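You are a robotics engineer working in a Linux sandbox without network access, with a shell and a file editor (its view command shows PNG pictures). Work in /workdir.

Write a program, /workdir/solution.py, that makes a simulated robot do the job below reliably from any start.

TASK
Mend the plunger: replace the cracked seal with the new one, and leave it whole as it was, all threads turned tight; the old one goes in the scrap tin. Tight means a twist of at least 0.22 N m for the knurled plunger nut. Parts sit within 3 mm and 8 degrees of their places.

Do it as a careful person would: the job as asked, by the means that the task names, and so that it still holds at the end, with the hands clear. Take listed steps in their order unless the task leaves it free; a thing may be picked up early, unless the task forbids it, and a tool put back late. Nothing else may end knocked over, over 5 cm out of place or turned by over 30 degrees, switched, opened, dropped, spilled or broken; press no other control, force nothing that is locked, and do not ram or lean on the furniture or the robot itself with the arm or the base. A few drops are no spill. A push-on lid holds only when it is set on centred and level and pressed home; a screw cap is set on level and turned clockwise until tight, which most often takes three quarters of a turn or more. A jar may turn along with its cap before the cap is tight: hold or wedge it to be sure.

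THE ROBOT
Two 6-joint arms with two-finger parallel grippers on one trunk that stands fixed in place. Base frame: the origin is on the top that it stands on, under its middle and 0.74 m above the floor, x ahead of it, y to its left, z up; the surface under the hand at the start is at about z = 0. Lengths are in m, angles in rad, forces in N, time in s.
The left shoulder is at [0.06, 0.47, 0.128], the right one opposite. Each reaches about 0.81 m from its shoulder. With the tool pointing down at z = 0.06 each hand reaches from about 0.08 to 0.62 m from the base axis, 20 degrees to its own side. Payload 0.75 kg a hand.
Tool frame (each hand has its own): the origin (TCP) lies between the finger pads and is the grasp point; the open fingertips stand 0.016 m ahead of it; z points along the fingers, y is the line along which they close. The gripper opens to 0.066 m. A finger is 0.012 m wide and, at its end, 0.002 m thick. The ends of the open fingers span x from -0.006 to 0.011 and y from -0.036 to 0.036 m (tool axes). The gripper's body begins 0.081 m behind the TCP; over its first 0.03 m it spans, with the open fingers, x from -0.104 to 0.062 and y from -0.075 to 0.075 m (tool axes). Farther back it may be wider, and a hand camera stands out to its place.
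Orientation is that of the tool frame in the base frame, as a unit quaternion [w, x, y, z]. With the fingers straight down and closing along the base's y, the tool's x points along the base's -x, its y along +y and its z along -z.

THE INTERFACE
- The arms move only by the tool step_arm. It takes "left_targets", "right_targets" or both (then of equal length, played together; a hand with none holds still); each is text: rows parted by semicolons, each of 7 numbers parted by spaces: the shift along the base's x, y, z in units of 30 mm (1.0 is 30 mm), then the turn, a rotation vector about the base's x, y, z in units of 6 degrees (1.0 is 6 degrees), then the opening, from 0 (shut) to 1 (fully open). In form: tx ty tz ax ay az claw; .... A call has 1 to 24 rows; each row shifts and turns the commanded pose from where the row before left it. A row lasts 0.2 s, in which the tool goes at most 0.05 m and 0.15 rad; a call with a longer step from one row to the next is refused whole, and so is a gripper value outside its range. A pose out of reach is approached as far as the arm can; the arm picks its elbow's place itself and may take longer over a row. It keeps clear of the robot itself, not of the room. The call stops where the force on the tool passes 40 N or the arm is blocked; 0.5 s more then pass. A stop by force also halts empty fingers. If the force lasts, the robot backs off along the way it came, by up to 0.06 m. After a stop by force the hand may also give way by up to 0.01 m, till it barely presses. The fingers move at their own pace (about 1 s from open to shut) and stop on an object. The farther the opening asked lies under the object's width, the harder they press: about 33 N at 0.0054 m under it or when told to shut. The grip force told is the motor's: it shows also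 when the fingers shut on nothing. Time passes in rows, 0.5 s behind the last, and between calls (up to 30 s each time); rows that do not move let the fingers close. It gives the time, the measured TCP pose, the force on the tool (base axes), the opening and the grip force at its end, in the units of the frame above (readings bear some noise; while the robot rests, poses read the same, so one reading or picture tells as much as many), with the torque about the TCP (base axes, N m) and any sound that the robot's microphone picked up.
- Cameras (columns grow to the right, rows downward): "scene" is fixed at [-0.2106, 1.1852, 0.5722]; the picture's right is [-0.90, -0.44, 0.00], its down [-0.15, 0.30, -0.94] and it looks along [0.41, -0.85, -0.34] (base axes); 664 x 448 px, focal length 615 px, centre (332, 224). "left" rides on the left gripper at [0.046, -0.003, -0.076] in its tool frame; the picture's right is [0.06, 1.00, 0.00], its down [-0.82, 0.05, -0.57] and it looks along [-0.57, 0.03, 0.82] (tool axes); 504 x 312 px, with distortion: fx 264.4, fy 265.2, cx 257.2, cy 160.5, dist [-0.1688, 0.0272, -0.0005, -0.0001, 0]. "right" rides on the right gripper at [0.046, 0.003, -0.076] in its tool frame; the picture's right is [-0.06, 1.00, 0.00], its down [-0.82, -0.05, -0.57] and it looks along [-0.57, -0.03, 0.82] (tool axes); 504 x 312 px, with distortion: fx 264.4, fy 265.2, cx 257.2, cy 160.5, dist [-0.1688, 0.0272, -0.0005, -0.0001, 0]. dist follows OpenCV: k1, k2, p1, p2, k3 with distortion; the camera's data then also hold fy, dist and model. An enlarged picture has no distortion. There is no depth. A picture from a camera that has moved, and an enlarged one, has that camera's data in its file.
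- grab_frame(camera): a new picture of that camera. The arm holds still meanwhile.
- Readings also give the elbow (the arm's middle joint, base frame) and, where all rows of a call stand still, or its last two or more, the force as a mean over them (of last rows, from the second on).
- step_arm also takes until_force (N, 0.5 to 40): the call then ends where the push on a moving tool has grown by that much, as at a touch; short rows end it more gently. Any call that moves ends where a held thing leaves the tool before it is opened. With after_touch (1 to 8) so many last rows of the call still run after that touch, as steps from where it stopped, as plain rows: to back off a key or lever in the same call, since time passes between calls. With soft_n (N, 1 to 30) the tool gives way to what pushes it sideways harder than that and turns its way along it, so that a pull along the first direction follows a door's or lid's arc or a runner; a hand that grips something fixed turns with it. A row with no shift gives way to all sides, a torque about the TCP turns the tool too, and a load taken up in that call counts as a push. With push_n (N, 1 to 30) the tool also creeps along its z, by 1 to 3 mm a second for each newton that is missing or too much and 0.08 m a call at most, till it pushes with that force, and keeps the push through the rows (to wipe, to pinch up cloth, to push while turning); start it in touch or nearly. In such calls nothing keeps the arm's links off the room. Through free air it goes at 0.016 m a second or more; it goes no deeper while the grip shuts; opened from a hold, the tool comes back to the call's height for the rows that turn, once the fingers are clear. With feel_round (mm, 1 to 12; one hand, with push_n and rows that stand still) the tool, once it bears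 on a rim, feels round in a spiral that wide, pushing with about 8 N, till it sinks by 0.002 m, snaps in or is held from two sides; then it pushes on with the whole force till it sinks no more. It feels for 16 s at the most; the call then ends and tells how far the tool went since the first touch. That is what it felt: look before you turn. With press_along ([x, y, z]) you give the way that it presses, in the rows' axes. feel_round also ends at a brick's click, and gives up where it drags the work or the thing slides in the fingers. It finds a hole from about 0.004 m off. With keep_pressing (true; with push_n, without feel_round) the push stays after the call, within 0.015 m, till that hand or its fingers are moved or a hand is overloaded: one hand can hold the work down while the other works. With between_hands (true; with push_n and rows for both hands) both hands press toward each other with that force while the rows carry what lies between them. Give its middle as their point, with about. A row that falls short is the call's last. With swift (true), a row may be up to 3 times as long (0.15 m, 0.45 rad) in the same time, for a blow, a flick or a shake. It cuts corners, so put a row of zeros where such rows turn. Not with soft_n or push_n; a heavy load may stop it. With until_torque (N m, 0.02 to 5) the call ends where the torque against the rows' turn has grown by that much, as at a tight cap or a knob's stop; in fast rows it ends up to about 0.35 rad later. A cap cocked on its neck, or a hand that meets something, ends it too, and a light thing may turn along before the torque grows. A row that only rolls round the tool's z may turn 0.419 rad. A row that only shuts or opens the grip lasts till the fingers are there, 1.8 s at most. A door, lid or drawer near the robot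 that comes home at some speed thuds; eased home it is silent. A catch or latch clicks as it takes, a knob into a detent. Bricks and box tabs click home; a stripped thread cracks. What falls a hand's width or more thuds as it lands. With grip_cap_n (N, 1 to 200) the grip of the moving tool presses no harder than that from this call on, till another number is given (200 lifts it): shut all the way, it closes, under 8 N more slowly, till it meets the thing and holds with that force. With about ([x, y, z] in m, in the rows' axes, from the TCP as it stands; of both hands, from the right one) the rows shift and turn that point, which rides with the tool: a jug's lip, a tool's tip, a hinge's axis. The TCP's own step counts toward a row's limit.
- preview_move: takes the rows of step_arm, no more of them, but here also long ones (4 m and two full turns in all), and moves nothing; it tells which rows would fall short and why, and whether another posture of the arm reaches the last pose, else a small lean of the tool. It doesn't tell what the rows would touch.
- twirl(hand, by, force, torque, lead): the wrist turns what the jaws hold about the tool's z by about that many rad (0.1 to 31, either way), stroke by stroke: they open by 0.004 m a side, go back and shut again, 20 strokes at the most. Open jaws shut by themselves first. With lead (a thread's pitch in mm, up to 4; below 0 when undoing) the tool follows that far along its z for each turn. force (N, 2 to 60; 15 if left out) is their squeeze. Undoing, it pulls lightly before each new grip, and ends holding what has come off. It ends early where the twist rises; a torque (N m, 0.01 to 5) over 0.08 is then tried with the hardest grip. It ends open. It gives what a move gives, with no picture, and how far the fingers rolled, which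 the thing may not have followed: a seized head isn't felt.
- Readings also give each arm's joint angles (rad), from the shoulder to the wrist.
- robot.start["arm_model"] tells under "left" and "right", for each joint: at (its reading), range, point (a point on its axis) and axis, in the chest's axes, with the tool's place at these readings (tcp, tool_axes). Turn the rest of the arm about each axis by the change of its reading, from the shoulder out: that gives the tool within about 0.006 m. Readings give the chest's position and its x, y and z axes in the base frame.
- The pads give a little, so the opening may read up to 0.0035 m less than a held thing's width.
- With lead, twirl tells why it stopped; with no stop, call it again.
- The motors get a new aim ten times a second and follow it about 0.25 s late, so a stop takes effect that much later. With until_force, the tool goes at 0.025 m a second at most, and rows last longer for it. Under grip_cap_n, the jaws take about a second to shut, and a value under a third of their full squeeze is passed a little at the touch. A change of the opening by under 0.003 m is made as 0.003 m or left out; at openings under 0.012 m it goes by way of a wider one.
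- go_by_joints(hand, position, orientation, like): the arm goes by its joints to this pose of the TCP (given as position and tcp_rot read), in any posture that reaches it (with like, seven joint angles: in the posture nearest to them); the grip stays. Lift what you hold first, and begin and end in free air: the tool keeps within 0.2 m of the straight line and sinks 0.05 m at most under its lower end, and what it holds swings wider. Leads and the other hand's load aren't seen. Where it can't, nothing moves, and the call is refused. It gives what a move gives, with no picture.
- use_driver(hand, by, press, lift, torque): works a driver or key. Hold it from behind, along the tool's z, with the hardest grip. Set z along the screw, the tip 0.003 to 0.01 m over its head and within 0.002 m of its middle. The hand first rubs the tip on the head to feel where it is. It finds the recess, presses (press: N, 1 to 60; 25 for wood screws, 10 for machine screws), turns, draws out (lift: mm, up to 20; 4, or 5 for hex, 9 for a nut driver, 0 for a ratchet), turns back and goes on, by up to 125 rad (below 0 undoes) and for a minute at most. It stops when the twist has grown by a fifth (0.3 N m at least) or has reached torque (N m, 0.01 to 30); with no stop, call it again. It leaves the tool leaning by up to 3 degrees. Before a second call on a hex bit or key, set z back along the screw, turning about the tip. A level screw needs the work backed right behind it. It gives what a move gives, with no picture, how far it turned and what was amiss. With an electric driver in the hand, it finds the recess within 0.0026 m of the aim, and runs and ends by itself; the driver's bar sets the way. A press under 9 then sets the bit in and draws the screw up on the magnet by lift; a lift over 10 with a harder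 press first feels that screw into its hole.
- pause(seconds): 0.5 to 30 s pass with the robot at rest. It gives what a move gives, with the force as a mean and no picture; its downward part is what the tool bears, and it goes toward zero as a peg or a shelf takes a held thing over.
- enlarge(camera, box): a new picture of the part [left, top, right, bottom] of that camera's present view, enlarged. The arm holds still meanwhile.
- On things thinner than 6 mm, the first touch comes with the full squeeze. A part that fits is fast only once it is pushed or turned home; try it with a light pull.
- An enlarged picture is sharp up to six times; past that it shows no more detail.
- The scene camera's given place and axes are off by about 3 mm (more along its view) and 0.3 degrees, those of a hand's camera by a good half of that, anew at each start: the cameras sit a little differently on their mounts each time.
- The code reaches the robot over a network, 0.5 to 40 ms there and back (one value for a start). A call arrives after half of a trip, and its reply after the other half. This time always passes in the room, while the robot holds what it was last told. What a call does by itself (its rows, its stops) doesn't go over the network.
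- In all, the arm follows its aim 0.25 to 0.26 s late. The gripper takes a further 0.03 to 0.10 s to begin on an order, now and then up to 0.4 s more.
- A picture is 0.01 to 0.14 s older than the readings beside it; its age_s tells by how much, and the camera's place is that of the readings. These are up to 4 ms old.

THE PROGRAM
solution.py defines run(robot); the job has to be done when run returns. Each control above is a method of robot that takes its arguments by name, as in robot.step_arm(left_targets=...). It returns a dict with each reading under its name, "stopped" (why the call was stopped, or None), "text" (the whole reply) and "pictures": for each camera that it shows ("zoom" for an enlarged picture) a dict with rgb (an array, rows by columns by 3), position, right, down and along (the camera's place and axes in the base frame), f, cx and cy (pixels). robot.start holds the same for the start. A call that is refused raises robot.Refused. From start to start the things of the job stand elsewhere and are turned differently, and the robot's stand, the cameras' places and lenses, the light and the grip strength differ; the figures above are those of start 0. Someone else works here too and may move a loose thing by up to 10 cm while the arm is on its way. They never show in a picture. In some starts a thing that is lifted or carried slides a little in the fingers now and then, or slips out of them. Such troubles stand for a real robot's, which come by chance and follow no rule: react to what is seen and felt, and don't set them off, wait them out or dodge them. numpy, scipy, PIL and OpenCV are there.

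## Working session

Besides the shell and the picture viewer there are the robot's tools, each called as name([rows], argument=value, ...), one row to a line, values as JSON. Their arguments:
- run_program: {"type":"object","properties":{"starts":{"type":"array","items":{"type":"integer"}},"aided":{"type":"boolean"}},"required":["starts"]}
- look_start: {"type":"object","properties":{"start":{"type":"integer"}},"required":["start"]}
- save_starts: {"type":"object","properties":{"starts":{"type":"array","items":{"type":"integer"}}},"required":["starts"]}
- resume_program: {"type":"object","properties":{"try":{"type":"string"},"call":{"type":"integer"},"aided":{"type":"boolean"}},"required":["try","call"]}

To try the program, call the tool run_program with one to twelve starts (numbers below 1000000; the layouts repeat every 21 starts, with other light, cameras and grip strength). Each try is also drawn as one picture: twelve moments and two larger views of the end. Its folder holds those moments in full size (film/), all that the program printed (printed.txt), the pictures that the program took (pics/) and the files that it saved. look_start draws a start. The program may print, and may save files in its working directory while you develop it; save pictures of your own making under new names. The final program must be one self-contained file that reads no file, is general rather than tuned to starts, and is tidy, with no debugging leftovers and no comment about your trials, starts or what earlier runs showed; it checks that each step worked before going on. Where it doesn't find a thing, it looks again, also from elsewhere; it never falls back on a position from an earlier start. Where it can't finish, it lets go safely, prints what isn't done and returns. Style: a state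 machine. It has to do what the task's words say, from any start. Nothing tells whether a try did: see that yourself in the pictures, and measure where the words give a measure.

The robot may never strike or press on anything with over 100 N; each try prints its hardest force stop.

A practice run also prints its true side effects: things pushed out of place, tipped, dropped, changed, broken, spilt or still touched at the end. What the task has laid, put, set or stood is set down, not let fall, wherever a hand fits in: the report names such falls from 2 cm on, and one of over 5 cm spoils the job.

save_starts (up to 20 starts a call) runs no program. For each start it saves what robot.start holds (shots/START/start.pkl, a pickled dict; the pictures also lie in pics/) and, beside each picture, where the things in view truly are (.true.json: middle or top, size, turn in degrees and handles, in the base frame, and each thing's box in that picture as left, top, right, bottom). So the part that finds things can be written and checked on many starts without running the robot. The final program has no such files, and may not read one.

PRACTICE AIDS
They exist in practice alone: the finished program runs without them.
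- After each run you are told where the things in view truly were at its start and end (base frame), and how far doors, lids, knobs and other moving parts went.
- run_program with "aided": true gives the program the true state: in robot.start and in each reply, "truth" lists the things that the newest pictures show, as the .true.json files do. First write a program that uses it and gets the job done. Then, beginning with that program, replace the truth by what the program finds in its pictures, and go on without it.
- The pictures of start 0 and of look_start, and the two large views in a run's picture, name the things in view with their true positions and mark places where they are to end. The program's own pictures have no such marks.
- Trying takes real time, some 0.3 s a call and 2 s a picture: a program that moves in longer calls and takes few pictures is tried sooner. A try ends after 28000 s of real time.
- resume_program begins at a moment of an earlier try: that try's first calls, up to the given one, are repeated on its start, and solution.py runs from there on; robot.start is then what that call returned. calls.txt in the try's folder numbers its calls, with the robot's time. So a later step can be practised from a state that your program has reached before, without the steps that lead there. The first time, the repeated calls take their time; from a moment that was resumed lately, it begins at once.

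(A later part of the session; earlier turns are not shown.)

```bash
cd /workdir; cat dev/hand.py; sed -n 1,330p dev/job.py
```

```text
# ---------------------------------------------------------------- one hand

TIP = 15.5 * MM
PAD = np.array([2.5, 0, 10.5]) * MM


def tool_points(gap):
    """Points on the fingers, their tips first, and some millimetres outside the gripper's body and the wrist."""
    points = [(3.75 + across * (5.25 + 0.18 * back), side * (gap / 2 / MM + out * min(2.5 + 0.52 * back, 42)),
               TIP / MM - back) for back in (0, 8, 16, 26, 38, 52, 66, 80)
              for across in (-1, 0, 1) for out in (0, 0.5, 1) for side in (-1, 1)]
    points += [(x, y, z) for x in np.linspace(-110, 68, 13) for y in np.linspace(-81, 81, 12) for z in (-75, -111)]
    points += [(x, y, z) for x in (-45, 0, 45) for y in (-45, 0, 45) for z in range(-140, -270, -40)]
    return np.array(points) * MM


def around(point, rotation, pad=PAD):
    """The tool's pose with its pads either side of a point."""
    return frame(point - rotation @ pad, rotation)


class Hand(Arm):
    """An arm with its camera, its load, and what pictures have shown of the errors in its readings."""

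    ZOOM = [100, 0, 410, 192]

    def __init__(self, robot, name, rest):
        super().__init__(robot, name)
        view = View(robot.start["pictures"][name])
        self.rest = np.array(rest)
        self.given = inv(view.pose) @ self.pose
        self.mount = Fit(view, finger_edges(self.gap), self.given, [3 * MM] * 3 + [0.002] * 3, 12).pose
        self.offsets, self.rise = np.zeros(6), 0.0
        self.stand = self.load = self.hold = None
        self.hold_seen = True

    def place(self):
        """The tool's true pose."""
        return frame(self.pose[:3, 3] + UP * self.rise, self.forward(self.q + self.offsets)[0][:3, :3])

    def yaw(self):
        place = self.place()
        return float(np.arctan2(-place[0, 1], place[1, 1]))

    def reading(self, pose):
        """What the arm reads when its tool truly has this pose."""
        position = pose[:3, 3] - UP * self.rise
        q = self.joints(frame(position, pose[:3, :3]))
        error = self.forward(q + self.offsets)[0][:3, :3] @ self.forward(q)[0][:3, :3].T
        return frame(position, error.T @ pose[:3, :3])

    def learn(self, view, seen):
        """The stand is upright on the table: seeing it gives the tool's true tilt and height."""
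        tool, stand = self.place(), view.eye @ seen
        level = swing(stand[:3, 2], UP)
        offset = level @ (stand[:3, 3] - tool[:3, 3])
        self.offsets[3:] += np.linalg.solve(self.forward(self.q + self.offsets)[1][3:, 3:], rotvec(level))
        self.rise = -offset[2] - self.pose[2, 3]
        self.stand = frame((tool[:3, 3] + offset) * [1, 1, 0], level @ stand[:3, :3])
        view.eye = self.place() @ inv(self.mount)

    def look(self, close=True):
        """A new picture, with the fingers masked; so is the load, once its pose in them is measured."""
        if close:
            view = View(self.robot.enlarge(camera=self.name, box=self.ZOOM)["pictures"]["zoom"])
        else:
            view = View(self.robot.grab_frame(camera=self.name)["pictures"][self.name])
        self.pose = frame((view.pose @ self.given)[:3, 3], self.pose[:3, :3])
        view.eye = self.place() @ inv(self.mount)
        for side in (-1, 1):
            view.cover(apply(self.mount, finger_hull(self.gap, side)), 0.008 * view.focal[0])
        if self.load:
            self.inspect(view)
            view.cover(apply(self.mount @ self.hold, self.load.shape.hull()), 0.012 * view.focal[0])
        return view

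    def inspect(self, view):
        """Measures how the load sits in the fingers."""
        if not self.holds():
            raise Setback(f"the {self.load.name} is no longer in the fingers")
        pinch = UP * apply(inv(self.hold), PAD)[2]
        pinched = apply(self.hold, pinch) * [1, 0, 1]
        spread = [3 * MM, 0.7 * MM, 3 * MM, 0.012, 0.06, 1e-5]
        for turns, least in (([0, -8, 8, -17, 17, -28, 28], 0.6), ([-40, 40, -55, 55, -70, 70, -90, 90], 0.7)):
            poses = [self.mount @ frame(pinched + deeper * UP, FLIP @ turned(0, self.pitch() + turn * DEG))
                     @ frame(-pinch) for turn in turns for deeper in (0, -4 * MM, 4 * MM)]
            fit = best_fit(view, self.load.shape, poses, spread, (0.005, 0.12), pinch)
            self.hold_seen = fit.support > least
            if self.hold_seen:
                self.hold = inv(self.mount) @ fit.pose
                return

    def pitch(self):
        """The load's tilt when the fingers point straight down."""
        return tilt_of(FLIP @ self.hold[:3, :3], 0)

    def holds(self):
        return self.gap > 0.015

    def take(self, part):
        """Shuts the fingers on a part."""
        self.grip(0)
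        if all(abs(self.gap + 1.5 * MM - width) > 4 * MM for _, width in (part.neck, part.waist)):
            raise Setback(f"the fingers missed the {part.name}")
        self.load, self.hold = part, inv(self.place()) @ part.pose
        self.hold = frame(self.hold[:3, 3] * [1, 0, 1], FLIP @ turned(0, self.pitch()))
        self.hold_seen = True

    def release(self):
        self.load = None
        self.grip(self.gap + 11 * MM)

    def carrying(self, pose):
        """The tool's pose when the load has this one."""
        return pose @ inv(self.hold)

    def go(self, pose, **options):
        self.move(self.reading(pose), **options)

    def lift(self, height, **options):
        """Goes straight up or down till the tool's origin is at this height."""
        pose = self.pose.copy()
        pose[2, 3] = height - self.rise
        self.move(pose, **options)

    def points_of_tool(self):
        load = [apply(self.hold, self.load.shape.hull())] if self.load else []
        return np.vstack([tool_points(self.gap)] + load)

    def travel(self, goal, clutter):
        """Goes up, across by the joints as high as the things on the way call for, and down."""
        goal = self.reading(goal)
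        if np.linalg.norm((goal - self.pose)[:2, 3]) < 0.012 and apart(goal, self.pose)[1] < 0.2:
            return self.move(goal)
        change = self.joints(goal) - self.q
        count = int(max(np.linalg.norm((goal - self.pose)[:2, 3]) / 0.033, np.abs(change).max() / 0.14)) + 2
        way = self.q + np.outer(np.linspace(0, 1, count), change)
        stops = np.array([self.forward(q)[0] for q in way])
        places = [frame(stop[:3, 3] + UP * self.rise, self.forward(q + self.offsets)[0][:3, :3])
                  for stop, q in zip(stops, way)]
        heights = stops[:, 2, 3] + clutter.depths(places, self.points_of_tool(), 0.02, 0.035) + 0.014
        heights = np.maximum(maximum_filter1d(heights, 3), stops[:, 2, 3])
        stops[:, 2, 3] = np.minimum(np.maximum.accumulate(heights), np.maximum.accumulate(heights[::-1])[::-1])
        self.move(*stops, goal)

    def face_ahead(self):
        """Unwinds the wrist till the camera looks away from the shoulder."""
        self.roll(0)


# ---------------------------------------------------------------- the job

ROD_TOP = 0.129
NUT_FREE = 0.1276
PITCH = 2 * MM
SWING = 2.8
BEARS, STRAINS, TIGHT = 0.16, 0.24, 0.47
LEANS = np.array([-32, -24, -16, -8, 0, 8, 16, 24, 32, 42, 52]) * DEG
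BACK_OFF = frame(UP * -0.042)


class Part:
    """A ring of the plunger, with sizes given in mm; its seat is its foot's height on the rod.

    Upright it is held by its neck, otherwise by its waist: each a height over its foot, and the width there.
    """

    def __init__(self, name, shape, colour, seat, neck, waist=None, either_way=False):
        self.name, self.shape, self.colour, self.either_way = name, shape, colour, either_way
        self.seat = self.height = seat * MM
        self.neck, self.waist = np.array(neck) * MM, np.array(waist or neck) * MM
        self.pose, self.lost, self.tried = np.eye(4), False, []

    def seated(self):
        return abs(self.height - self.seat) < 3.5 * MM

    def spot(self):
        return self.shape.spot(self.pose)

    def flat(self):
        return abs(self.pose[2, 2]) > np.cos(12 * DEG)

    def ready(self):
        return self.flat() and (self.pose[2, 2] > 0 or self.either_way)

    def askew(self, tilt):
        """How far a tilt is from one in which the part can be used."""
        return wrap(2 * tilt) / 2 if self.either_way else wrap(tilt)

    def righting(self, pitch):
        """The tool's lean that takes the part as far toward upright as it goes near the table."""
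        return float(np.clip(-self.askew(pitch), LEANS[0], LEANS[-1]))

    def grasp(self):
        return self.neck if self.pose[2, 2] > 0.7 else self.waist

    def gripping(self, rotation):
        """The tool's pose round the part, with the fingertips off the ground."""
        pose = around(apply(self.pose, UP * self.grasp()[0]), rotation)
        tips = apply(pose, [(-1.5 * MM, 0, TIP), (9 * MM, 0, TIP)])[:, 2].min()
        return frame(UP * max(0, self.spot()[2] + 4 * MM - tips)) @ pose

    def lose(self, position):
        self.pose, self.lost, self.tried = frame(position * [1, 1, 0]), True, []


class Job:
    """The state machine: each state is a method that returns the next one."""

    MOST_SETBACKS, MOST_STATES = 14, 170

    def __init__(self, robot):
        self.robot = robot
        self.left = self.hand = Hand(robot, "left", (0.22, 0.36, 0.24))
        self.right = Hand(robot, "right", (0.2, -0.32, 0.26))
        self.old = Part("cracked seal", SEAL, "grey", 56, (9, 51), either_way=True)
        self.new = Part("new seal", SEAL, "orange", 56, (12, 51), (9, 51))
        self.nut = Part("nut", NUT, "grey", 115, (8, 34))
        kept = [Part("spacer", SPACER, "brass", 60, (20, 40), (13, 40)), Part("upper seal", SEAL, "orange", 86, (9, 51)),
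                Part("follower", FOLLOWER, "brass", 90, (19.5, 28), (5, 40)), self.nut]
        self.stack, self.mended = [self.old] + kept, [self.new] + kept
        self.new.lose(np.array([0.35, 0.38, 0]))
        self.table = Table()
        self.part = self.tin = None
        self.tight = self.binned = False

    def run(self, state):
        setbacks = 0
        for count in itertools.count():
            if state is None:
                return
            if setbacks > self.MOST_SETBACKS or count > self.MOST_STATES:
                state = self.give_up
            try:
                state = state()
            except (Setback, self.robot.Refused) as setback:
                print(f"Setback in {state.__name__}: {setback}")
                setbacks += 1
                state = None if state == self.give_up else self.recover

    # ------------------------------------------------------------ states

    def survey(self):
        self.right.jump(self.right.rest)
        self.left.jump((0.14, 0.1, 0.24))
        self.find_stand()
        return self.choose

    def choose(self):
        """Picks the next step from where the parts are."""
        in_order = self.stack == self.mended[:len(self.stack)]
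        in_order = in_order and all(part.seated() or part is self.nut for part in self.stack)
        wanted = (self.mended[len(self.stack):] + [self.old])[0] if in_order else None
        if self.hand.load:
            if self.hand.load is not wanted or self.hand is not self.worker(wanted) or not self.sits_well():
                return self.put_aside
            return self.put_in_tin if wanted is self.old else self.thread_on
        for part in self.loose():
            if part.lost or not part.ready():
                self.part = part
                return self.search if part.lost else self.fetch
        if not in_order:
            return self.undo_nut if self.stack[-1] is self.nut else self.lift_off
        if wanted is self.old and not self.tight:
            return self.tighten
        self.part = wanted
        return self.finish if self.binned else self.fetch

    def search(self):
        """Looks over the table for the part in work, first round where it was last."""
        part, refuted = self.part, []
        near = part.spot()
        for hand, pose in self.viewpoints(near, (self.left, self.right)):
            self.use(hand)
            self.travel(pose)
            for seen in self.candidates(self.look(close=False), part):
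                if all(np.linalg.norm(part.shape.spot(seen) - spot) > 0.02 for spot in refuted):
                    refuted.append(part.shape.spot(seen))
                    part.pose, part.lost = seen, False
                    if self.confirm(part, hand) is not None:
                        return self.choose
        raise Setback(f"the {part.name} is not to be seen within reach")

    def undo_nut(self):
        """Turns the nut off its thread; the last stroke begins well before the end and goes past it."""
        hand, nut = self.use(self.left), self.nut
        self.part, self.tight = nut, False
        self.hover()
        for stroke in range(16):
            before = nut.height
            self.take_nut(-SWING)
            to_go = (NUT_FREE - (nut.height + before) / 2) / PITCH * 2 * np.pi
            off_thread = stroke % 4 == 3 and nut.height < nut.seat + 2 * MM
            turn = 2 * SWING if to_go < 3.8 else min(2 * SWING, to_go - 2.2)
            hand.roll(turn - SWING)
            nut.height = min(nut.height + turn / (2 * np.pi) * PITCH, NUT_FREE)
            if (to_go < 3.8 or off_thread) and self.nut_comes_off():
                self.stack.pop()
                hand.face_ahead()
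                return self.choose
            hand.load = None
        raise Setback("the nut does not come off")

    def lift_off(self):
        hand, part = self.use(self.left), self.stack[-1]
        self.part = part
        hand.grip(part.neck[1] + 16 * MM)
        if not self.on_rod(self.hover(), part):
            raise Setback(f"the {part.name} does not show on the rod")
        self.reach_for(around(self.on_axis(part.neck[0], part.pose)[:3, 3], self.at_rod(part)))
        hand.take(part)
        hand.go(hand.carrying(self.on_axis(ROD_TOP + 0.014)), pace=0.01, free=False)
        self.stack.pop()
        return self.choose

    def put_aside(self):
        """Sets the load down on a bare place, as near upright as the hand can turn it."""
        hand, part = self.hand, self.hand.load
        for _ in range(4):
            rest = self.plan_rest(self.free_spots(part))
            spot = part.shape.spot(rest)
            self.travel(frame(spot + UP * 0.095, attitude(np.arctan2(-rest[0, 1], rest[1, 1]))))
            self.look()
            if self.room_at(spot, part) > part.shape.radius() + 0.012:
                break
        self.set_down(self.plan_rest([(0, spot)]))
        self.confirm(part, hand)
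        return self.choose

    def fetch(self):
        """Picks up the part in work; where its own hand cannot, the other one does and hands it on by the table."""
        part = self.part
        worker = self.worker(part)
        if part is self.old and self.tin is None and self.plan_grip(part, worker)[0] is worker:
            self.use(worker)
            self.find_tin()
        grip = self.confirm(part, worker)
        if grip is None:
            return self.choose
        hand = self.hand
        part.tried.append(grip)
        self.reach_for(grip, height=2 * MM)
        hand.take(part)
        hand.lift(hand.place()[2, 3] + 0.03, pace=0.015, free=False)
        self.look()
        return self.choose

    def thread_on(self):
        """Brings the load's hole over the rod and lowers it to its seat, or the nut to its thread."""
        hand, part = self.hand, self.hand.load
        self.hover()
        for _ in range(6):
            if not self.line_up():
                return self.put_aside
            if self.start_nut() if part is self.nut else self.slip_over():
                break
            hand.go(hand.carrying(self.on_axis(ROD_TOP + 0.008, yaw=hand.yaw())), pace=0.01, free=False)
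            hand.face_ahead()
        else:
            raise Setback(f"the {part.name} does not go onto the rod")
        if part is not self.nut:
            seat = self.on_axis(part.seat - 3 * MM, frame(self.foot() * [1, 1, 0]))
            hand.go(hand.carrying(seat), pace=0.01, free=False)
        part.height = max(part.seat, self.foot()[2])
        self.stack.append(part)
        hand.release()
        if part is not self.nut and not self.on_rod(self.hover(), part):
            raise Setback(f"the {part.name} does not show on the rod")
        return self.choose

    def tighten(self):
        """Runs the nut down its thread; the last of the way goes in steps, with the twist read after each."""
        hand, nut = self.use(self.left), self.nut
        self.part = nut
        if apart(hand.place(), self.on_axis(nut.height))[0] > 0.03:
            self.hover()
        for _ in range(12):
            self.take_nut(SWING)
            hand.lift(hand.place()[2, 3] - 2 * MM, free=False)
            free = (nut.height - nut.seat) / PITCH * 2 * np.pi - 3.2
            stiff = free > 0.3 and hand.roll(max(SWING - free, -SWING), until_torque=BEARS)["stopped"]
            tight = not stiff and self.pull_tight()
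            nut.height = max(nut.seat, nut.height - (SWING - hand.q[5]) / (2 * np.pi) * PITCH)
            hand.release()
            if tight or stiff:
                if not self.on_rod(self.hover(), nut):
                    raise Setback("the nut does not show on the rod")
                self.tight = tight and nut.seated()
                return self.choose if nut.seated() else self.undo_nut
        return self.undo_nut

    def put_in_tin(self):
        hand, part = self.hand, self.hand.load
        if self.tin is None:
            self.find_tin()
        for _ in range(5):
            middle = self.tin[:3, 3]
            self.travel(frame(UP * 0.06) @ hand.carrying(self.plan_rest([(0, middle)])))
            if not self.sight_tin(self.look(close=False), self.tin):
                self.find_tin()
            elif np.linalg.norm(self.tin[:3, 3] - middle) < 0.012:
                break
        else:
            raise Setback("the scrap tin does not show from above")
        self.set_down(self.plan_rest([(0, self.tin[:3, 3] + UP * 4 * MM)]))
        self.binned = self.confirm(part, hand) is not None and self.in_tin(part)
        return self.choose

    def recover(self):
        """Gets the hand clear, and finds out whether the part in work is held, on the rod or lost."""
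        hand, part = self.hand, self.part
        hand.note(self.robot.pause(seconds=1.0))
        place = hand.place()
        at_rod = hand.stand is not None and np.linalg.norm((place - hand.stand)[:2, 3]) < 0.04 and place[2, 3] > 0.06
        if hand.load and not hand.holds():
            hand.load.lose(place[:3, 3])
        if not hand.holds() or not hand.load or hand.load in self.stack:
            hand.load = None
            hand.grip(0.066)
        hand.lift(max(place[2, 3], ROD_TOP + 0.05 if at_rod else 0.09), pace=0.015, free=False)
        if abs(hand.q[3]) < 0.2:
            hand.face_ahead()
        self.travel(self.outlook(hand, hand.bearing(place[:3, 3]), min(hand.reach(place[:3, 3]), 0.38)))
        hand.jump(hand.pose[:3, 3] + UP * 0.01)
        if self.left.stand is None:
            return self.survey
        if at_rod and part and not hand.load and (part.lost or part in self.stack):
            self.stack = [other for other in self.stack if other is not part] + [part]
            part.lost = not self.on_rod(self.hover(), part)
            if part.lost:
                self.stack.pop().lose(hand.stand[:3, 3])
        return self.choose

    def finish(self):
        self.retire()
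        print("Done: the new seal is in, the nut is tight and the cracked seal lies in the tin.")

    def give_up(self):
        """Tells what is left to do, sets down what is held and takes the hand away."""
        undone = [f"fit the {part.name}" for part in self.mended if part not in self.stack]
        undone += ["tighten the nut"] * (not self.tight) + ["put the cracked seal in the tin"] * (not self.binned)
        print("Not done:", ", ".join(undone))
        hand = self.hand
        if hand.load and hand.load not in self.stack and hand.holds():
            self.set_down(self.plan_rest(self.free_spots(hand.load)))
        hand.load = None
        hand.grip(0.066)
        self.retire()

    # ------------------------------------------------------------ sharing out the work

    def worker(self, part):
        return self.right if part is self.old else self.left

    def other(self, hand):
        return self.left if hand is self.right else self.right

    def travel(self, pose):
        self.hand.travel(pose, self.clutter())

    def retire(self):
        self.travel(frame(self.hand.rest, attitude()))

    def use(self, hand):
        """Makes this the working hand, with the other out of its way."""
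        if hand is not self.hand:
            self.retire()
            self.hand = hand
        if hand.stand is None:
            self.find_stand()
        return hand

    # ------------------------------------------------------------ the plunger

    def stand(self):
        return self.hand.stand if self.hand.stand is not None else self.other(self.hand).stand

    def plunger(self, parts):
```

```bash
cd /workdir; sed -n 330,750p dev/job.py
```

```text
    def plunger(self, parts):
        shape = STAND
        for part in parts:
            shape = shape.plus(part.shape, part.height)
        return shape

    def on_axis(self, height, base=None, yaw=None):
        """An upright pose at a height over the stand's middle or another base, turned away from the shoulder."""
        foot = (self.stand() if base is None else base)[:3, 3]
        return frame(foot + UP * height, turned(self.hand.bearing(self.stand()[:3, 3]) if yaw is None else yaw))

    def rod_lean(self, part):
        """The tool's lean at the rod: none, unless that is near the end of the arm's reach."""
        beyond = self.left.reach(self.stand()[:3, 3]) - 0.53
        return 0.0 if part is self.nut else float(np.clip(5 * beyond, 0, 0.25))

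    def at_rod(self, part):
        return attitude(self.hand.bearing(self.stand()[:3, 3]), self.rod_lean(part))

    def foot(self):
        return (self.hand.place() @ self.hand.hold)[:3, 3]

    def sits_well(self):
        hand, part = self.hand, self.hand.load
        askew = abs(part.askew(hand.pitch() + self.rod_lean(part)))
        return hand.hold_seen and askew < (4.5 if part is self.nut else 13) * DEG

    # ------------------------------------------------------------ looking

    def look(self, close=True):
        view = self.hand.look(close)
        self.table.note(view)
        return view

    def outlook(self, hand, bearing, reach):
        """A pose over the table, with the camera facing away from the shoulder."""
        return frame(hand.points[0] * [1, 1, 0] + turned(bearing) @ [reach, 0, 0.21], attitude(bearing))

    def facing(self, hand, point, distance):
        return self.outlook(hand, hand.bearing(point), np.clip(hand.reach(point) - distance, 0.18, 0.46))

    def viewpoints(self, near, hands):
        """Hands and their poses to search from, those that best show this point first."""
        clutter, options = self.clutter(tall=True), []
        for hand in hands:
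            poses = [self.facing(hand, near, 0.15)]
            poses += [self.outlook(hand, bearing * DEG, reach) for bearing in range(-80, 81, 32) for reach in (0.18, 0.36)]
            for pose, depth in zip(poses, clutter.depths(poses, tool_points(0.066), 0)):
                ahead = apply(pose, [-0.15, 0, 0])
                cost = np.linalg.norm((ahead - near)[:2]) + 0.25 * (hand is not self.hand)
                options += [(cost, hand, pose)] * int(depth < 0)
        return [option[1:] for option in sorted(options, key=lambda option: option[0])]

    def find_stand(self):
        """Looks for the stand's plate, from elsewhere when need be, and fits the whole stand there."""
        hand, known = self.hand, self.stand()
        near = np.array([0.4, 0.1, 0]) if known is None else known[:3, 3]
        poses = [None if known is None else self.facing(hand, near, 0.19)]
        poses += [pose for _, pose in self.viewpoints(near, [hand])]
        for count in range(10):
            pose = poses.pop(0) if poses else None
            if pose is not None:
                self.travel(pose)
            view = self.look(close=False)
            score, square = find_square(view, "grey", 0.07, 0.014)
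            if score < 0.3:
                continue
            shape, spread = self.plunger(self.stack), [0.02, 0.02, 0.01, 0.06, 0.06, 0.1]
            fit = best_fit(view, shape, [inv(view.eye) @ square], spread, (0.03, 0.03), UP * 0.03)
            quarters = [fit.pose @ frame(rotation=turned(quarter * np.pi / 2)) for quarter in range(4)]
            fit = max((Fit(view, shape, pose, spread, 4, UP * 0.03) for pose in quarters), key=lambda fit: fit.support)
            if fit.support > (0.75 if count < 4 else 0.65) and fit.count > 300:
                return hand.learn(view, fit.pose)
            if count % 2 == 0:
                poses.insert(0, self.facing(hand, square[:3, 3], 0.16))
        raise Setback("the stand is not to be seen")

    def sight(self, view):
        """Fits the stand near where it was last seen, leaving out the part in work."""
        hand = self.hand
        pose = inv(view.eye) @ hand.stand
        settled = [part for part in self.stack if part is not self.part]
        screens = [(part.shape, pose @ frame(UP * part.height)) for part in self.stack
                   if part is self.part and part is not hand.load]
        tilt = 0.004 if hand.load else 0.01
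        fit = best_fit(view, self.plunger(settled), [pose], [5 * MM, 5 * MM, 3 * MM, tilt, tilt, 0.04],
                       (0.1, 0.1), UP * 0.14, screens)
        if fit.support < 0.62 or fit.count < 70:
            return False
        hand.learn(view, fit.pose)
        return True

    def hover(self):
        """Goes over the rod, makes sure of the stand's place from there and returns that picture."""
        hand = self.hand
        for _ in range(5):
            over = self.on_axis(ROD_TOP + 0.016)
            goal = hand.carrying(over) if hand.load else around(over[:3, 3] + UP * 9 * MM, self.at_rod(self.part))
            if np.linalg.norm((hand.place() - over)[:2, 3]) < 0.015 and hand.place()[2, 3] < goal[2, 3] - 0.01:
                hand.lift(goal[2, 3], pace=0.02)
                if abs(hand.q[5]) > 0.3:
                    hand.face_ahead()
            self.travel(goal)
            view = self.look()
            if not self.sight(view):
                self.find_stand()
            elif apart(self.on_axis(ROD_TOP + 0.016), over)[0] < 0.012:
                return view
        raise Setback("the stand does not show from above")

    def on_rod(self, view, part):
        """Whether the picture shows a part on top of the others on the rod; notes how high."""
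        stand = inv(view.eye) @ self.hand.stand
        heights = [part.height] + list(np.arange(part.seat, ROD_TOP + 2 * MM, 2 * MM))
        spread = [0.7 * MM, 0.7 * MM, 2 * MM, 0.01, 0.01, 1e-5]
        fit = best_fit(view, part.shape, [stand @ frame(UP * height) for height in heights], spread, (0.004, 0.004),
                       screens=[(self.plunger(self.stack[:-1]), stand)])
        if fit.support < 0.6 or fit.count < 30:
            return False
        part.pose = frame((view.eye @ fit.pose)[:3, 3])
        part.height = part.pose[2, 3]
        return True

    def loose(self):
        return [part for part in self.mended + [self.old] if part not in self.stack and part is not self.hand.load]

    def colour_fits(self, view, part, pose):
        middle = UP * part.shape.height() / 2
        points = apply(inv(view.eye) @ pose, middle + 0.7 * (part.shape.hull() - middle))
        pixels = view.pixels(points)
        red, blue = np.median(view.sample(view.hues, pixels), axis=0)
        if part.shape is not SEAL:
            return (blue < -0.4) == (part.colour == "brass")
        return (red - blue > 0.6) == (part.colour == "orange")

    def mask_others(self, view, part):
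        back = inv(view.eye)
        for other in self.loose():
            if other is not part and not other.lost:
                view.cover(apply(back @ other.pose, other.shape.hull()), 0)
        for other in self.stack:
            view.cover(apply(back @ self.on_axis(other.height), other.shape.hull()), 0)

    def candidates(self, view, part):
        """Poses at which a wide picture seems to show a part, the likeliest first."""
        self.mask_others(view, part)
        plan = Plan(view, 0.012, [view.eye[:2, 3] - 0.45, view.eye[:2, 3] + 0.45], 0.06)
        near = np.linalg.norm(plan.points[..., :2] - view.eye[:2, 3], axis=-1) < 0.42
        matches = []
        for point in plan.points[plan.seen & near & (plan.points[..., 0] < 0.57)]:
            found = find_shape(view, part.shape, part.shape.attitudes(), point * [1, 1, 0] + UP * 7 * MM, 0.036)
            matches += [match for match in found[:3] if self.colour_fits(view, part, match[1])][:1]
        matches.sort(key=lambda match: -match[0])
        fits = [fit_shape(view, part.shape, part.shape.spot(pose)) for _, pose in matches[:4]]
        fits = sorted((fit for fit in fits if fit and fit.support > 0.65), key=lambda fit: -fit.support)
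        return [view.eye @ fit.pose for fit in fits[:2]]

    def locate(self, view, part):
        """Whether a close picture shows a loose part near where it was thought to be; notes how it lies."""
        shape = part.shape
        matches = find_shape(view, shape, [part.pose[:3, :3]], part.spot(), 0.04)
        if not matches:
            return False
        fit = Fit(view, shape, inv(view.eye) @ matches[0][1], [4 * MM] * 3 + [0.03, 0.03, 1e-5],
                  0.025 * view.focal[0], UP * shape.height() / 2)
        if fit.support < 0.8:
            nearest = find_shape(view, shape, shape.attitudes(), part.spot(), 0.04)[0][1]
            fit = fit_shape(view, shape, shape.spot(nearest))
        if fit is None or fit.support < 0.62 or fit.count < 40 or not self.colour_fits(view, part, view.eye @ fit.pose):
            return False
        pose = view.eye @ fit.pose
        reversed_ = shape.mirrored and pose[:3, 2] @ part.pose[:3, 2] < -0.2
        part.pose = shape.inverted(pose) if reversed_ else pose
        return True

    def confirm(self, part, hand):
        """Looks at a loose part from just short of the grip on it, and returns that grip."""
        hand, grip = self.plan_grip(part, hand)
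        for _ in range(4):
            if grip is None:
                break
            self.use(hand)
            if abs(hand.gap - part.grasp()[1] - 16 * MM) > 4 * MM:
                hand.grip(part.grasp()[1] + 16 * MM)
            self.travel(grip @ BACK_OFF)
            if not self.locate(self.look(), part):
                break
            before, (hand, grip) = grip, self.plan_grip(part, hand)
            if grip is not None and hand is self.hand and np.all(np.less(apart(grip, before), (0.012, 0.15))):
                return grip
        part.lose(part.spot())
        return None

    def sight_tin(self, view, pose):
        """Fits the tin's rim near a pose; it counts only where that fixes the tin's place both ways."""
        fit = best_fit(view, TIN, [inv(view.eye) @ pose], [0.02, 0.02, 0.002, 0.01, 0.01, 0.15], (0.15, 0.15))
        if fit.support < 0.8 or fit.count < 30 or fit.doubt[:2].max() > 3 * MM:
            return False
        seen = view.eye @ fit.pose
        self.tin = frame(seen[:3, 3] * [1, 1, 0], turned(np.arctan2(seen[1, 0], seen[0, 0])))
        return True

    def spot_tin(self, view):
        score, square = find_square(view, "red", 0.065, 0.02)
        return score > 0.25 and self.sight_tin(view, square)

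    def find_tin(self):
        near = np.array([0.35, -0.1, 0]) if self.tin is None else self.tin[:3, 3]
        for _, pose in self.viewpoints(near, [self.hand]):
            self.travel(pose)
            if self.spot_tin(self.look(close=False)):
                return
        raise Setback("the scrap tin is not to be seen")

    def in_tin(self, part):
        return self.tin is not None and np.abs(apply(inv(self.tin), part.spot())[:2]).max() < 0.05

    # ------------------------------------------------------------ room on the table

    def clutter(self, leaving_out=None, tall=False):
        """The things to keep clear of; with tall, also the robot's own posts and the far edge of its room."""
        clutter, stand = Clutter(), self.stand()
        if stand is not None:
            clutter.add(stand, 0.0155, 0, (0.07, 0.07))
            clutter.add(stand, 0.056, 0.024)
            clutter.add(stand, ROD_TOP, 0.009)
            for part in self.stack:
                clutter.add(stand, part.height + part.shape.height(), part.shape.radius())
        for part in self.loose():
            if part is not leaving_out and not part.lost:
                top = apply(part.pose, part.shape.hull())[:, 2].max()
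                clutter.add(frame(part.spot()), top, part.shape.radius() * (1 if part.flat() else 1.2))
        if self.tin is not None:
            for quarter in range(4):
                clutter.add(self.tin @ frame(rotation=turned(quarter * np.pi / 2)) @ frame([0.064, 0, 0]),
                            0.036, 0.003, (0, 0.064))
        if tall:
            for foot in (np.zeros(3), self.left.points[0], self.right.points[0]):
                clutter.add(frame(foot), 0.4, 0.06)
            clutter.add(frame([0.75, 0, 0]), 0.1, 0, (0.2, 1))
        return clutter

    def room(self, part):
        taken = [(other.spot(), other.shape.radius()) for other in self.loose() if other is not part and not other.lost]
        return self.table.room(taken + [(self.stand()[:3, 3], 0.085)])

    def room_at(self, spot, part):
        return self.room(part).flat[np.linalg.norm(self.table.points - spot, axis=-1).argmin()]

    def free_spots(self, part):
        """Bare places within reach, with their costs; within both hands' reach if the part is to change hands."""
        points = self.table.points
        shared = self.worker(part) is not self.hand or part is self.old
        wish = np.array([0.2, -0.01, 0]) if shared else self.stand()[:3, 3] + [-0.16, 0.04, 0]
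        cost = np.linalg.norm(points - wish, axis=-1) + 20 * np.maximum(0.05 - self.room(part), 0)
        cost += 20 * np.maximum(0.13 - points[..., 0], 0)
        for hand in (self.left, self.right) if shared else (self.hand,):
            cost += 20 * np.maximum(np.linalg.norm(points[..., :2] - hand.points[0, :2], axis=-1) - 0.53, 0)
        cost, points = cost[::3, ::3].ravel(), points[::3, ::3].reshape(-1, 3)
        order = cost.argsort()
        return [(cost[at], points[at]) for at in np.r_[order[:12], order[12:400:5]]]

    def cheapest(self, hand, part, options):
        """Of options (cost, the tool's poses, result): the least cost, with what the tool would touch, and its result."""
        clutter, points = self.clutter(part, tall=True), tool_points(min(part.grasp()[1] + 16 * MM, 0.066))
        costs = [cost + 100 * max(0, clutter.depths(poses, points, 3 * MM).max()) for cost, poses, _ in options]
        for at in np.argsort(costs):
            if all(hand.manages(pose) for pose in options[at][1]):
                return costs[at], options[at][2]
        return np.inf, None

    def grips(self, hand, part):
        """Grips on a loose part: those cost least that lean little and let it be stood upright."""
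        bearing, usual = hand.bearing(part.spot()), self.rod_lean(part) * (part is not self.old)
        along = np.arctan2(part.pose[1, 2], part.pose[0, 2])
        yaws = bearing + np.arange(-135, 136, 15) * DEG if part.flat() else along + np.array([0, np.pi])
        for yaw, lean in itertools.product(yaws, [usual, *LEANS]):
            grip = part.gripping(attitude(yaw, lean))
            pitch = tilt_of(part.pose[:3, :3], yaw) - lean
            cost = 0.3 * abs(lean - usual) + max(0, abs(part.askew(pitch + part.righting(pitch))) - 0.4)
            cost += 0.02 * abs(wrap(yaw - bearing)) + 0.03 * abs(wrap(yaw - hand.yaw()))
            cost += 0.3 * sum(apart(grip, tried)[1] < 0.4 for tried in part.tried)
            yield cost, [grip, grip @ BACK_OFF], grip

    def plan_grip(self, part, hand):
        """The hand that is to take a loose part, this one if it can do so well, and its grip (None if out of reach)."""
        cost, grip = self.cheapest(hand, part, list(self.grips(hand, part)))
        if cost > 0.8:
            other = self.other(hand)
            other_cost, other_grip = self.cheapest(other, part, list(self.grips(other, part)))
            if other_cost + 0.8 < cost:
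                return other, other_grip
        return hand, grip

    def plan_rest(self, spots):
        """The pose in which to let go of the load, at one of these spots (given with their costs).

        A part that is upside down is turned onto its side; one that would only fall back is set
        down as it is, where there is room to take it with the fingers leaning the other way.
        """
        hand, part = self.hand, self.hand.load
        pitch = hand.pitch()
        tilt = wrap(pitch + part.righting(pitch))
        hopeless = abs(part.askew(tilt)) > 110 * DEG
        options = []
        for (cost, spot), turn in itertools.product(spots, np.array([0, -30, 30, -60, 60, -90, 90]) * DEG):
            yaw = hand.bearing(spot) + turn
            rest = part.shape.resting(spot, turned(yaw, np.pi if hopeless else tilt))
            poses = [hand.carrying(rest)] + [around(spot + UP * 0.012, attitude(yaw, LEANS[0]))] * int(hopeless)
            options.append((cost + 0.02 * abs(turn), poses, rest))
        rest = self.cheapest(hand, part, options)[1]
        return options[0][2] if rest is None else rest

    # ------------------------------------------------------------ handling

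    def reach_for(self, pose, across=1.2 * MM, height=1.2 * MM):
        goal = self.hand.reading(pose)
        if np.linalg.norm(self.hand.miss(goal)[:3]) > 6 * MM:
            self.hand.move(goal, pace=0.015)
        self.hand.settle(goal, across, height)

    def set_down(self, rest):
        """Lowers the load onto the ground and lets go; it settles on the nearest of its faces."""
        hand, part = self.hand, self.hand.load
        pose, yaw = hand.carrying(rest), np.arctan2(-rest[0, 1], rest[1, 1])
        if np.any(np.greater(apart(pose, hand.place()), (0.1, 0.1))):
            self.travel(frame(UP * 0.035) @ pose)
        hand.go(frame(UP * -4 * MM) @ pose, pace=0.012, free=False)
        hand.release()
        tilt = tilt_of(rest[:3, :3], yaw)
        settled = min((0, part.shape.lying, np.pi), key=lambda face: abs(face - abs(tilt)))
        part.pose = part.shape.resting(part.shape.spot(rest), turned(yaw, np.copysign(settled, tilt)))
        part.tried = []

    def line_up(self):
        """Brings the load's hole just over the rod's end and checks that in a picture, while it sits well."""
        hand = self.hand
        for _ in range(4):
            if not self.sits_well():
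                break
            self.reach_for(hand.carrying(self.on_axis(ROD_TOP + 5 * MM)), 0.5 * MM)
            if not self.sight(self.look()):
                raise Setback("the stand does not show past the load")
            if np.linalg.norm((self.foot() - hand.stand[:3, 3])[:2]) < 0.9 * MM:
                break
        return self.sits_well()

    def slip_over(self):
        hand = self.hand
        for depth in (7 * MM, 11 * MM):
            hand.go(hand.carrying(self.on_axis(ROD_TOP - depth)), pace=0.004, free=False)
            if self.foot()[2] < ROD_TOP - 4 * MM:
                return True
        return False

    def start_nut(self):
        """Sets the nut on the rod's end and gives it the first turn without letting go.

        A push then tells whether the thread has taken it: upside down, it just slides on.
        """
        hand = self.hand

        def at(height):
            return hand.carrying(self.on_axis(height, yaw=hand.yaw()))

        hand.roll(SWING)
        self.sight(self.look())
        self.reach_for(at(ROD_TOP + 3 * MM), 0.5 * MM)
        hand.go(at(NUT_FREE - 3 * MM), pace=0.004, free=False)
        self.stack.append(self.nut)
        stopped = hand.roll(-SWING, 0.3, until_torque=0.15)["stopped"]
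        hand.go(at(NUT_FREE - 9 * MM), pace=0.004, free=False)
        seen = self.sight(self.look())
        off = self.foot() - self.on_axis(NUT_FREE)[:3, 3]
        slid = seen and off[2] < -5.5 * MM
        taken = seen and not slid and not stopped and np.linalg.norm(off[:2]) < 1.8 * MM and off[2] < 0.6 * MM
        if not taken:
            hand.go(at(NUT_FREE - 3 * MM), pace=0.004, free=False)
            hand.roll(SWING)
        self.stack.pop()
        if slid:
            hand.hold = NUT.inverted(hand.hold)
            raise Setback("the nut is upside down")
        return taken

    def take_nut(self, angle):
        """With open jaws, turns the wrist to this angle; then grips the nut on the wrist's axis."""
        hand, nut = self.hand, self.nut
        hand.grip(nut.neck[1] + 16 * MM)
        hand.roll(angle)
        view = self.look()
        if not (self.sight(view) and self.on_rod(view, nut)):
            raise Setback("the nut does not show on the rod")
        self.reach_for(around(nut.pose[:3, 3], attitude(hand.yaw()), np.array([0.5, 0, 13.5]) * MM), 0.9 * MM)
        hand.take(nut)

    def nut_comes_off(self):
        """Lifts the nut a little and sees whether the stand has stayed behind."""
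        hand = self.hand
        height, rise = hand.place()[2, 3], hand.rise
        hand.lift(height + 0.012, pace=0.006, free=False)
        if self.sight(self.look()) and self.foot()[2] > self.nut.height + 4 * MM:
            hand.lift(ROD_TOP + 0.032, pace=0.01)
            return True
        hand.rise = rise
        hand.lift(height, pace=0.006, free=False)
        return False

    def pull_tight(self):
        """Turns on till the twist reads tight, or has long been near that with the fingers sliding."""
        hand, twist, strain = self.hand, 0.0, 0.0
        while hand.aim[5] > 0.01 - SWING and twist < TIGHT and strain < 0.8:
            twist = hand.roll(hand.aim[5] - (0.04 if twist > BEARS else 0.18))[hand.name + "_wrist_torque"][2]
            strain += max(0, twist - STRAINS)
        hand.roll(hand.q[5])
        return twist >= TIGHT or strain >= 0.8


def run(robot):
    job = Job(robot)
    job.run(job.survey)
```

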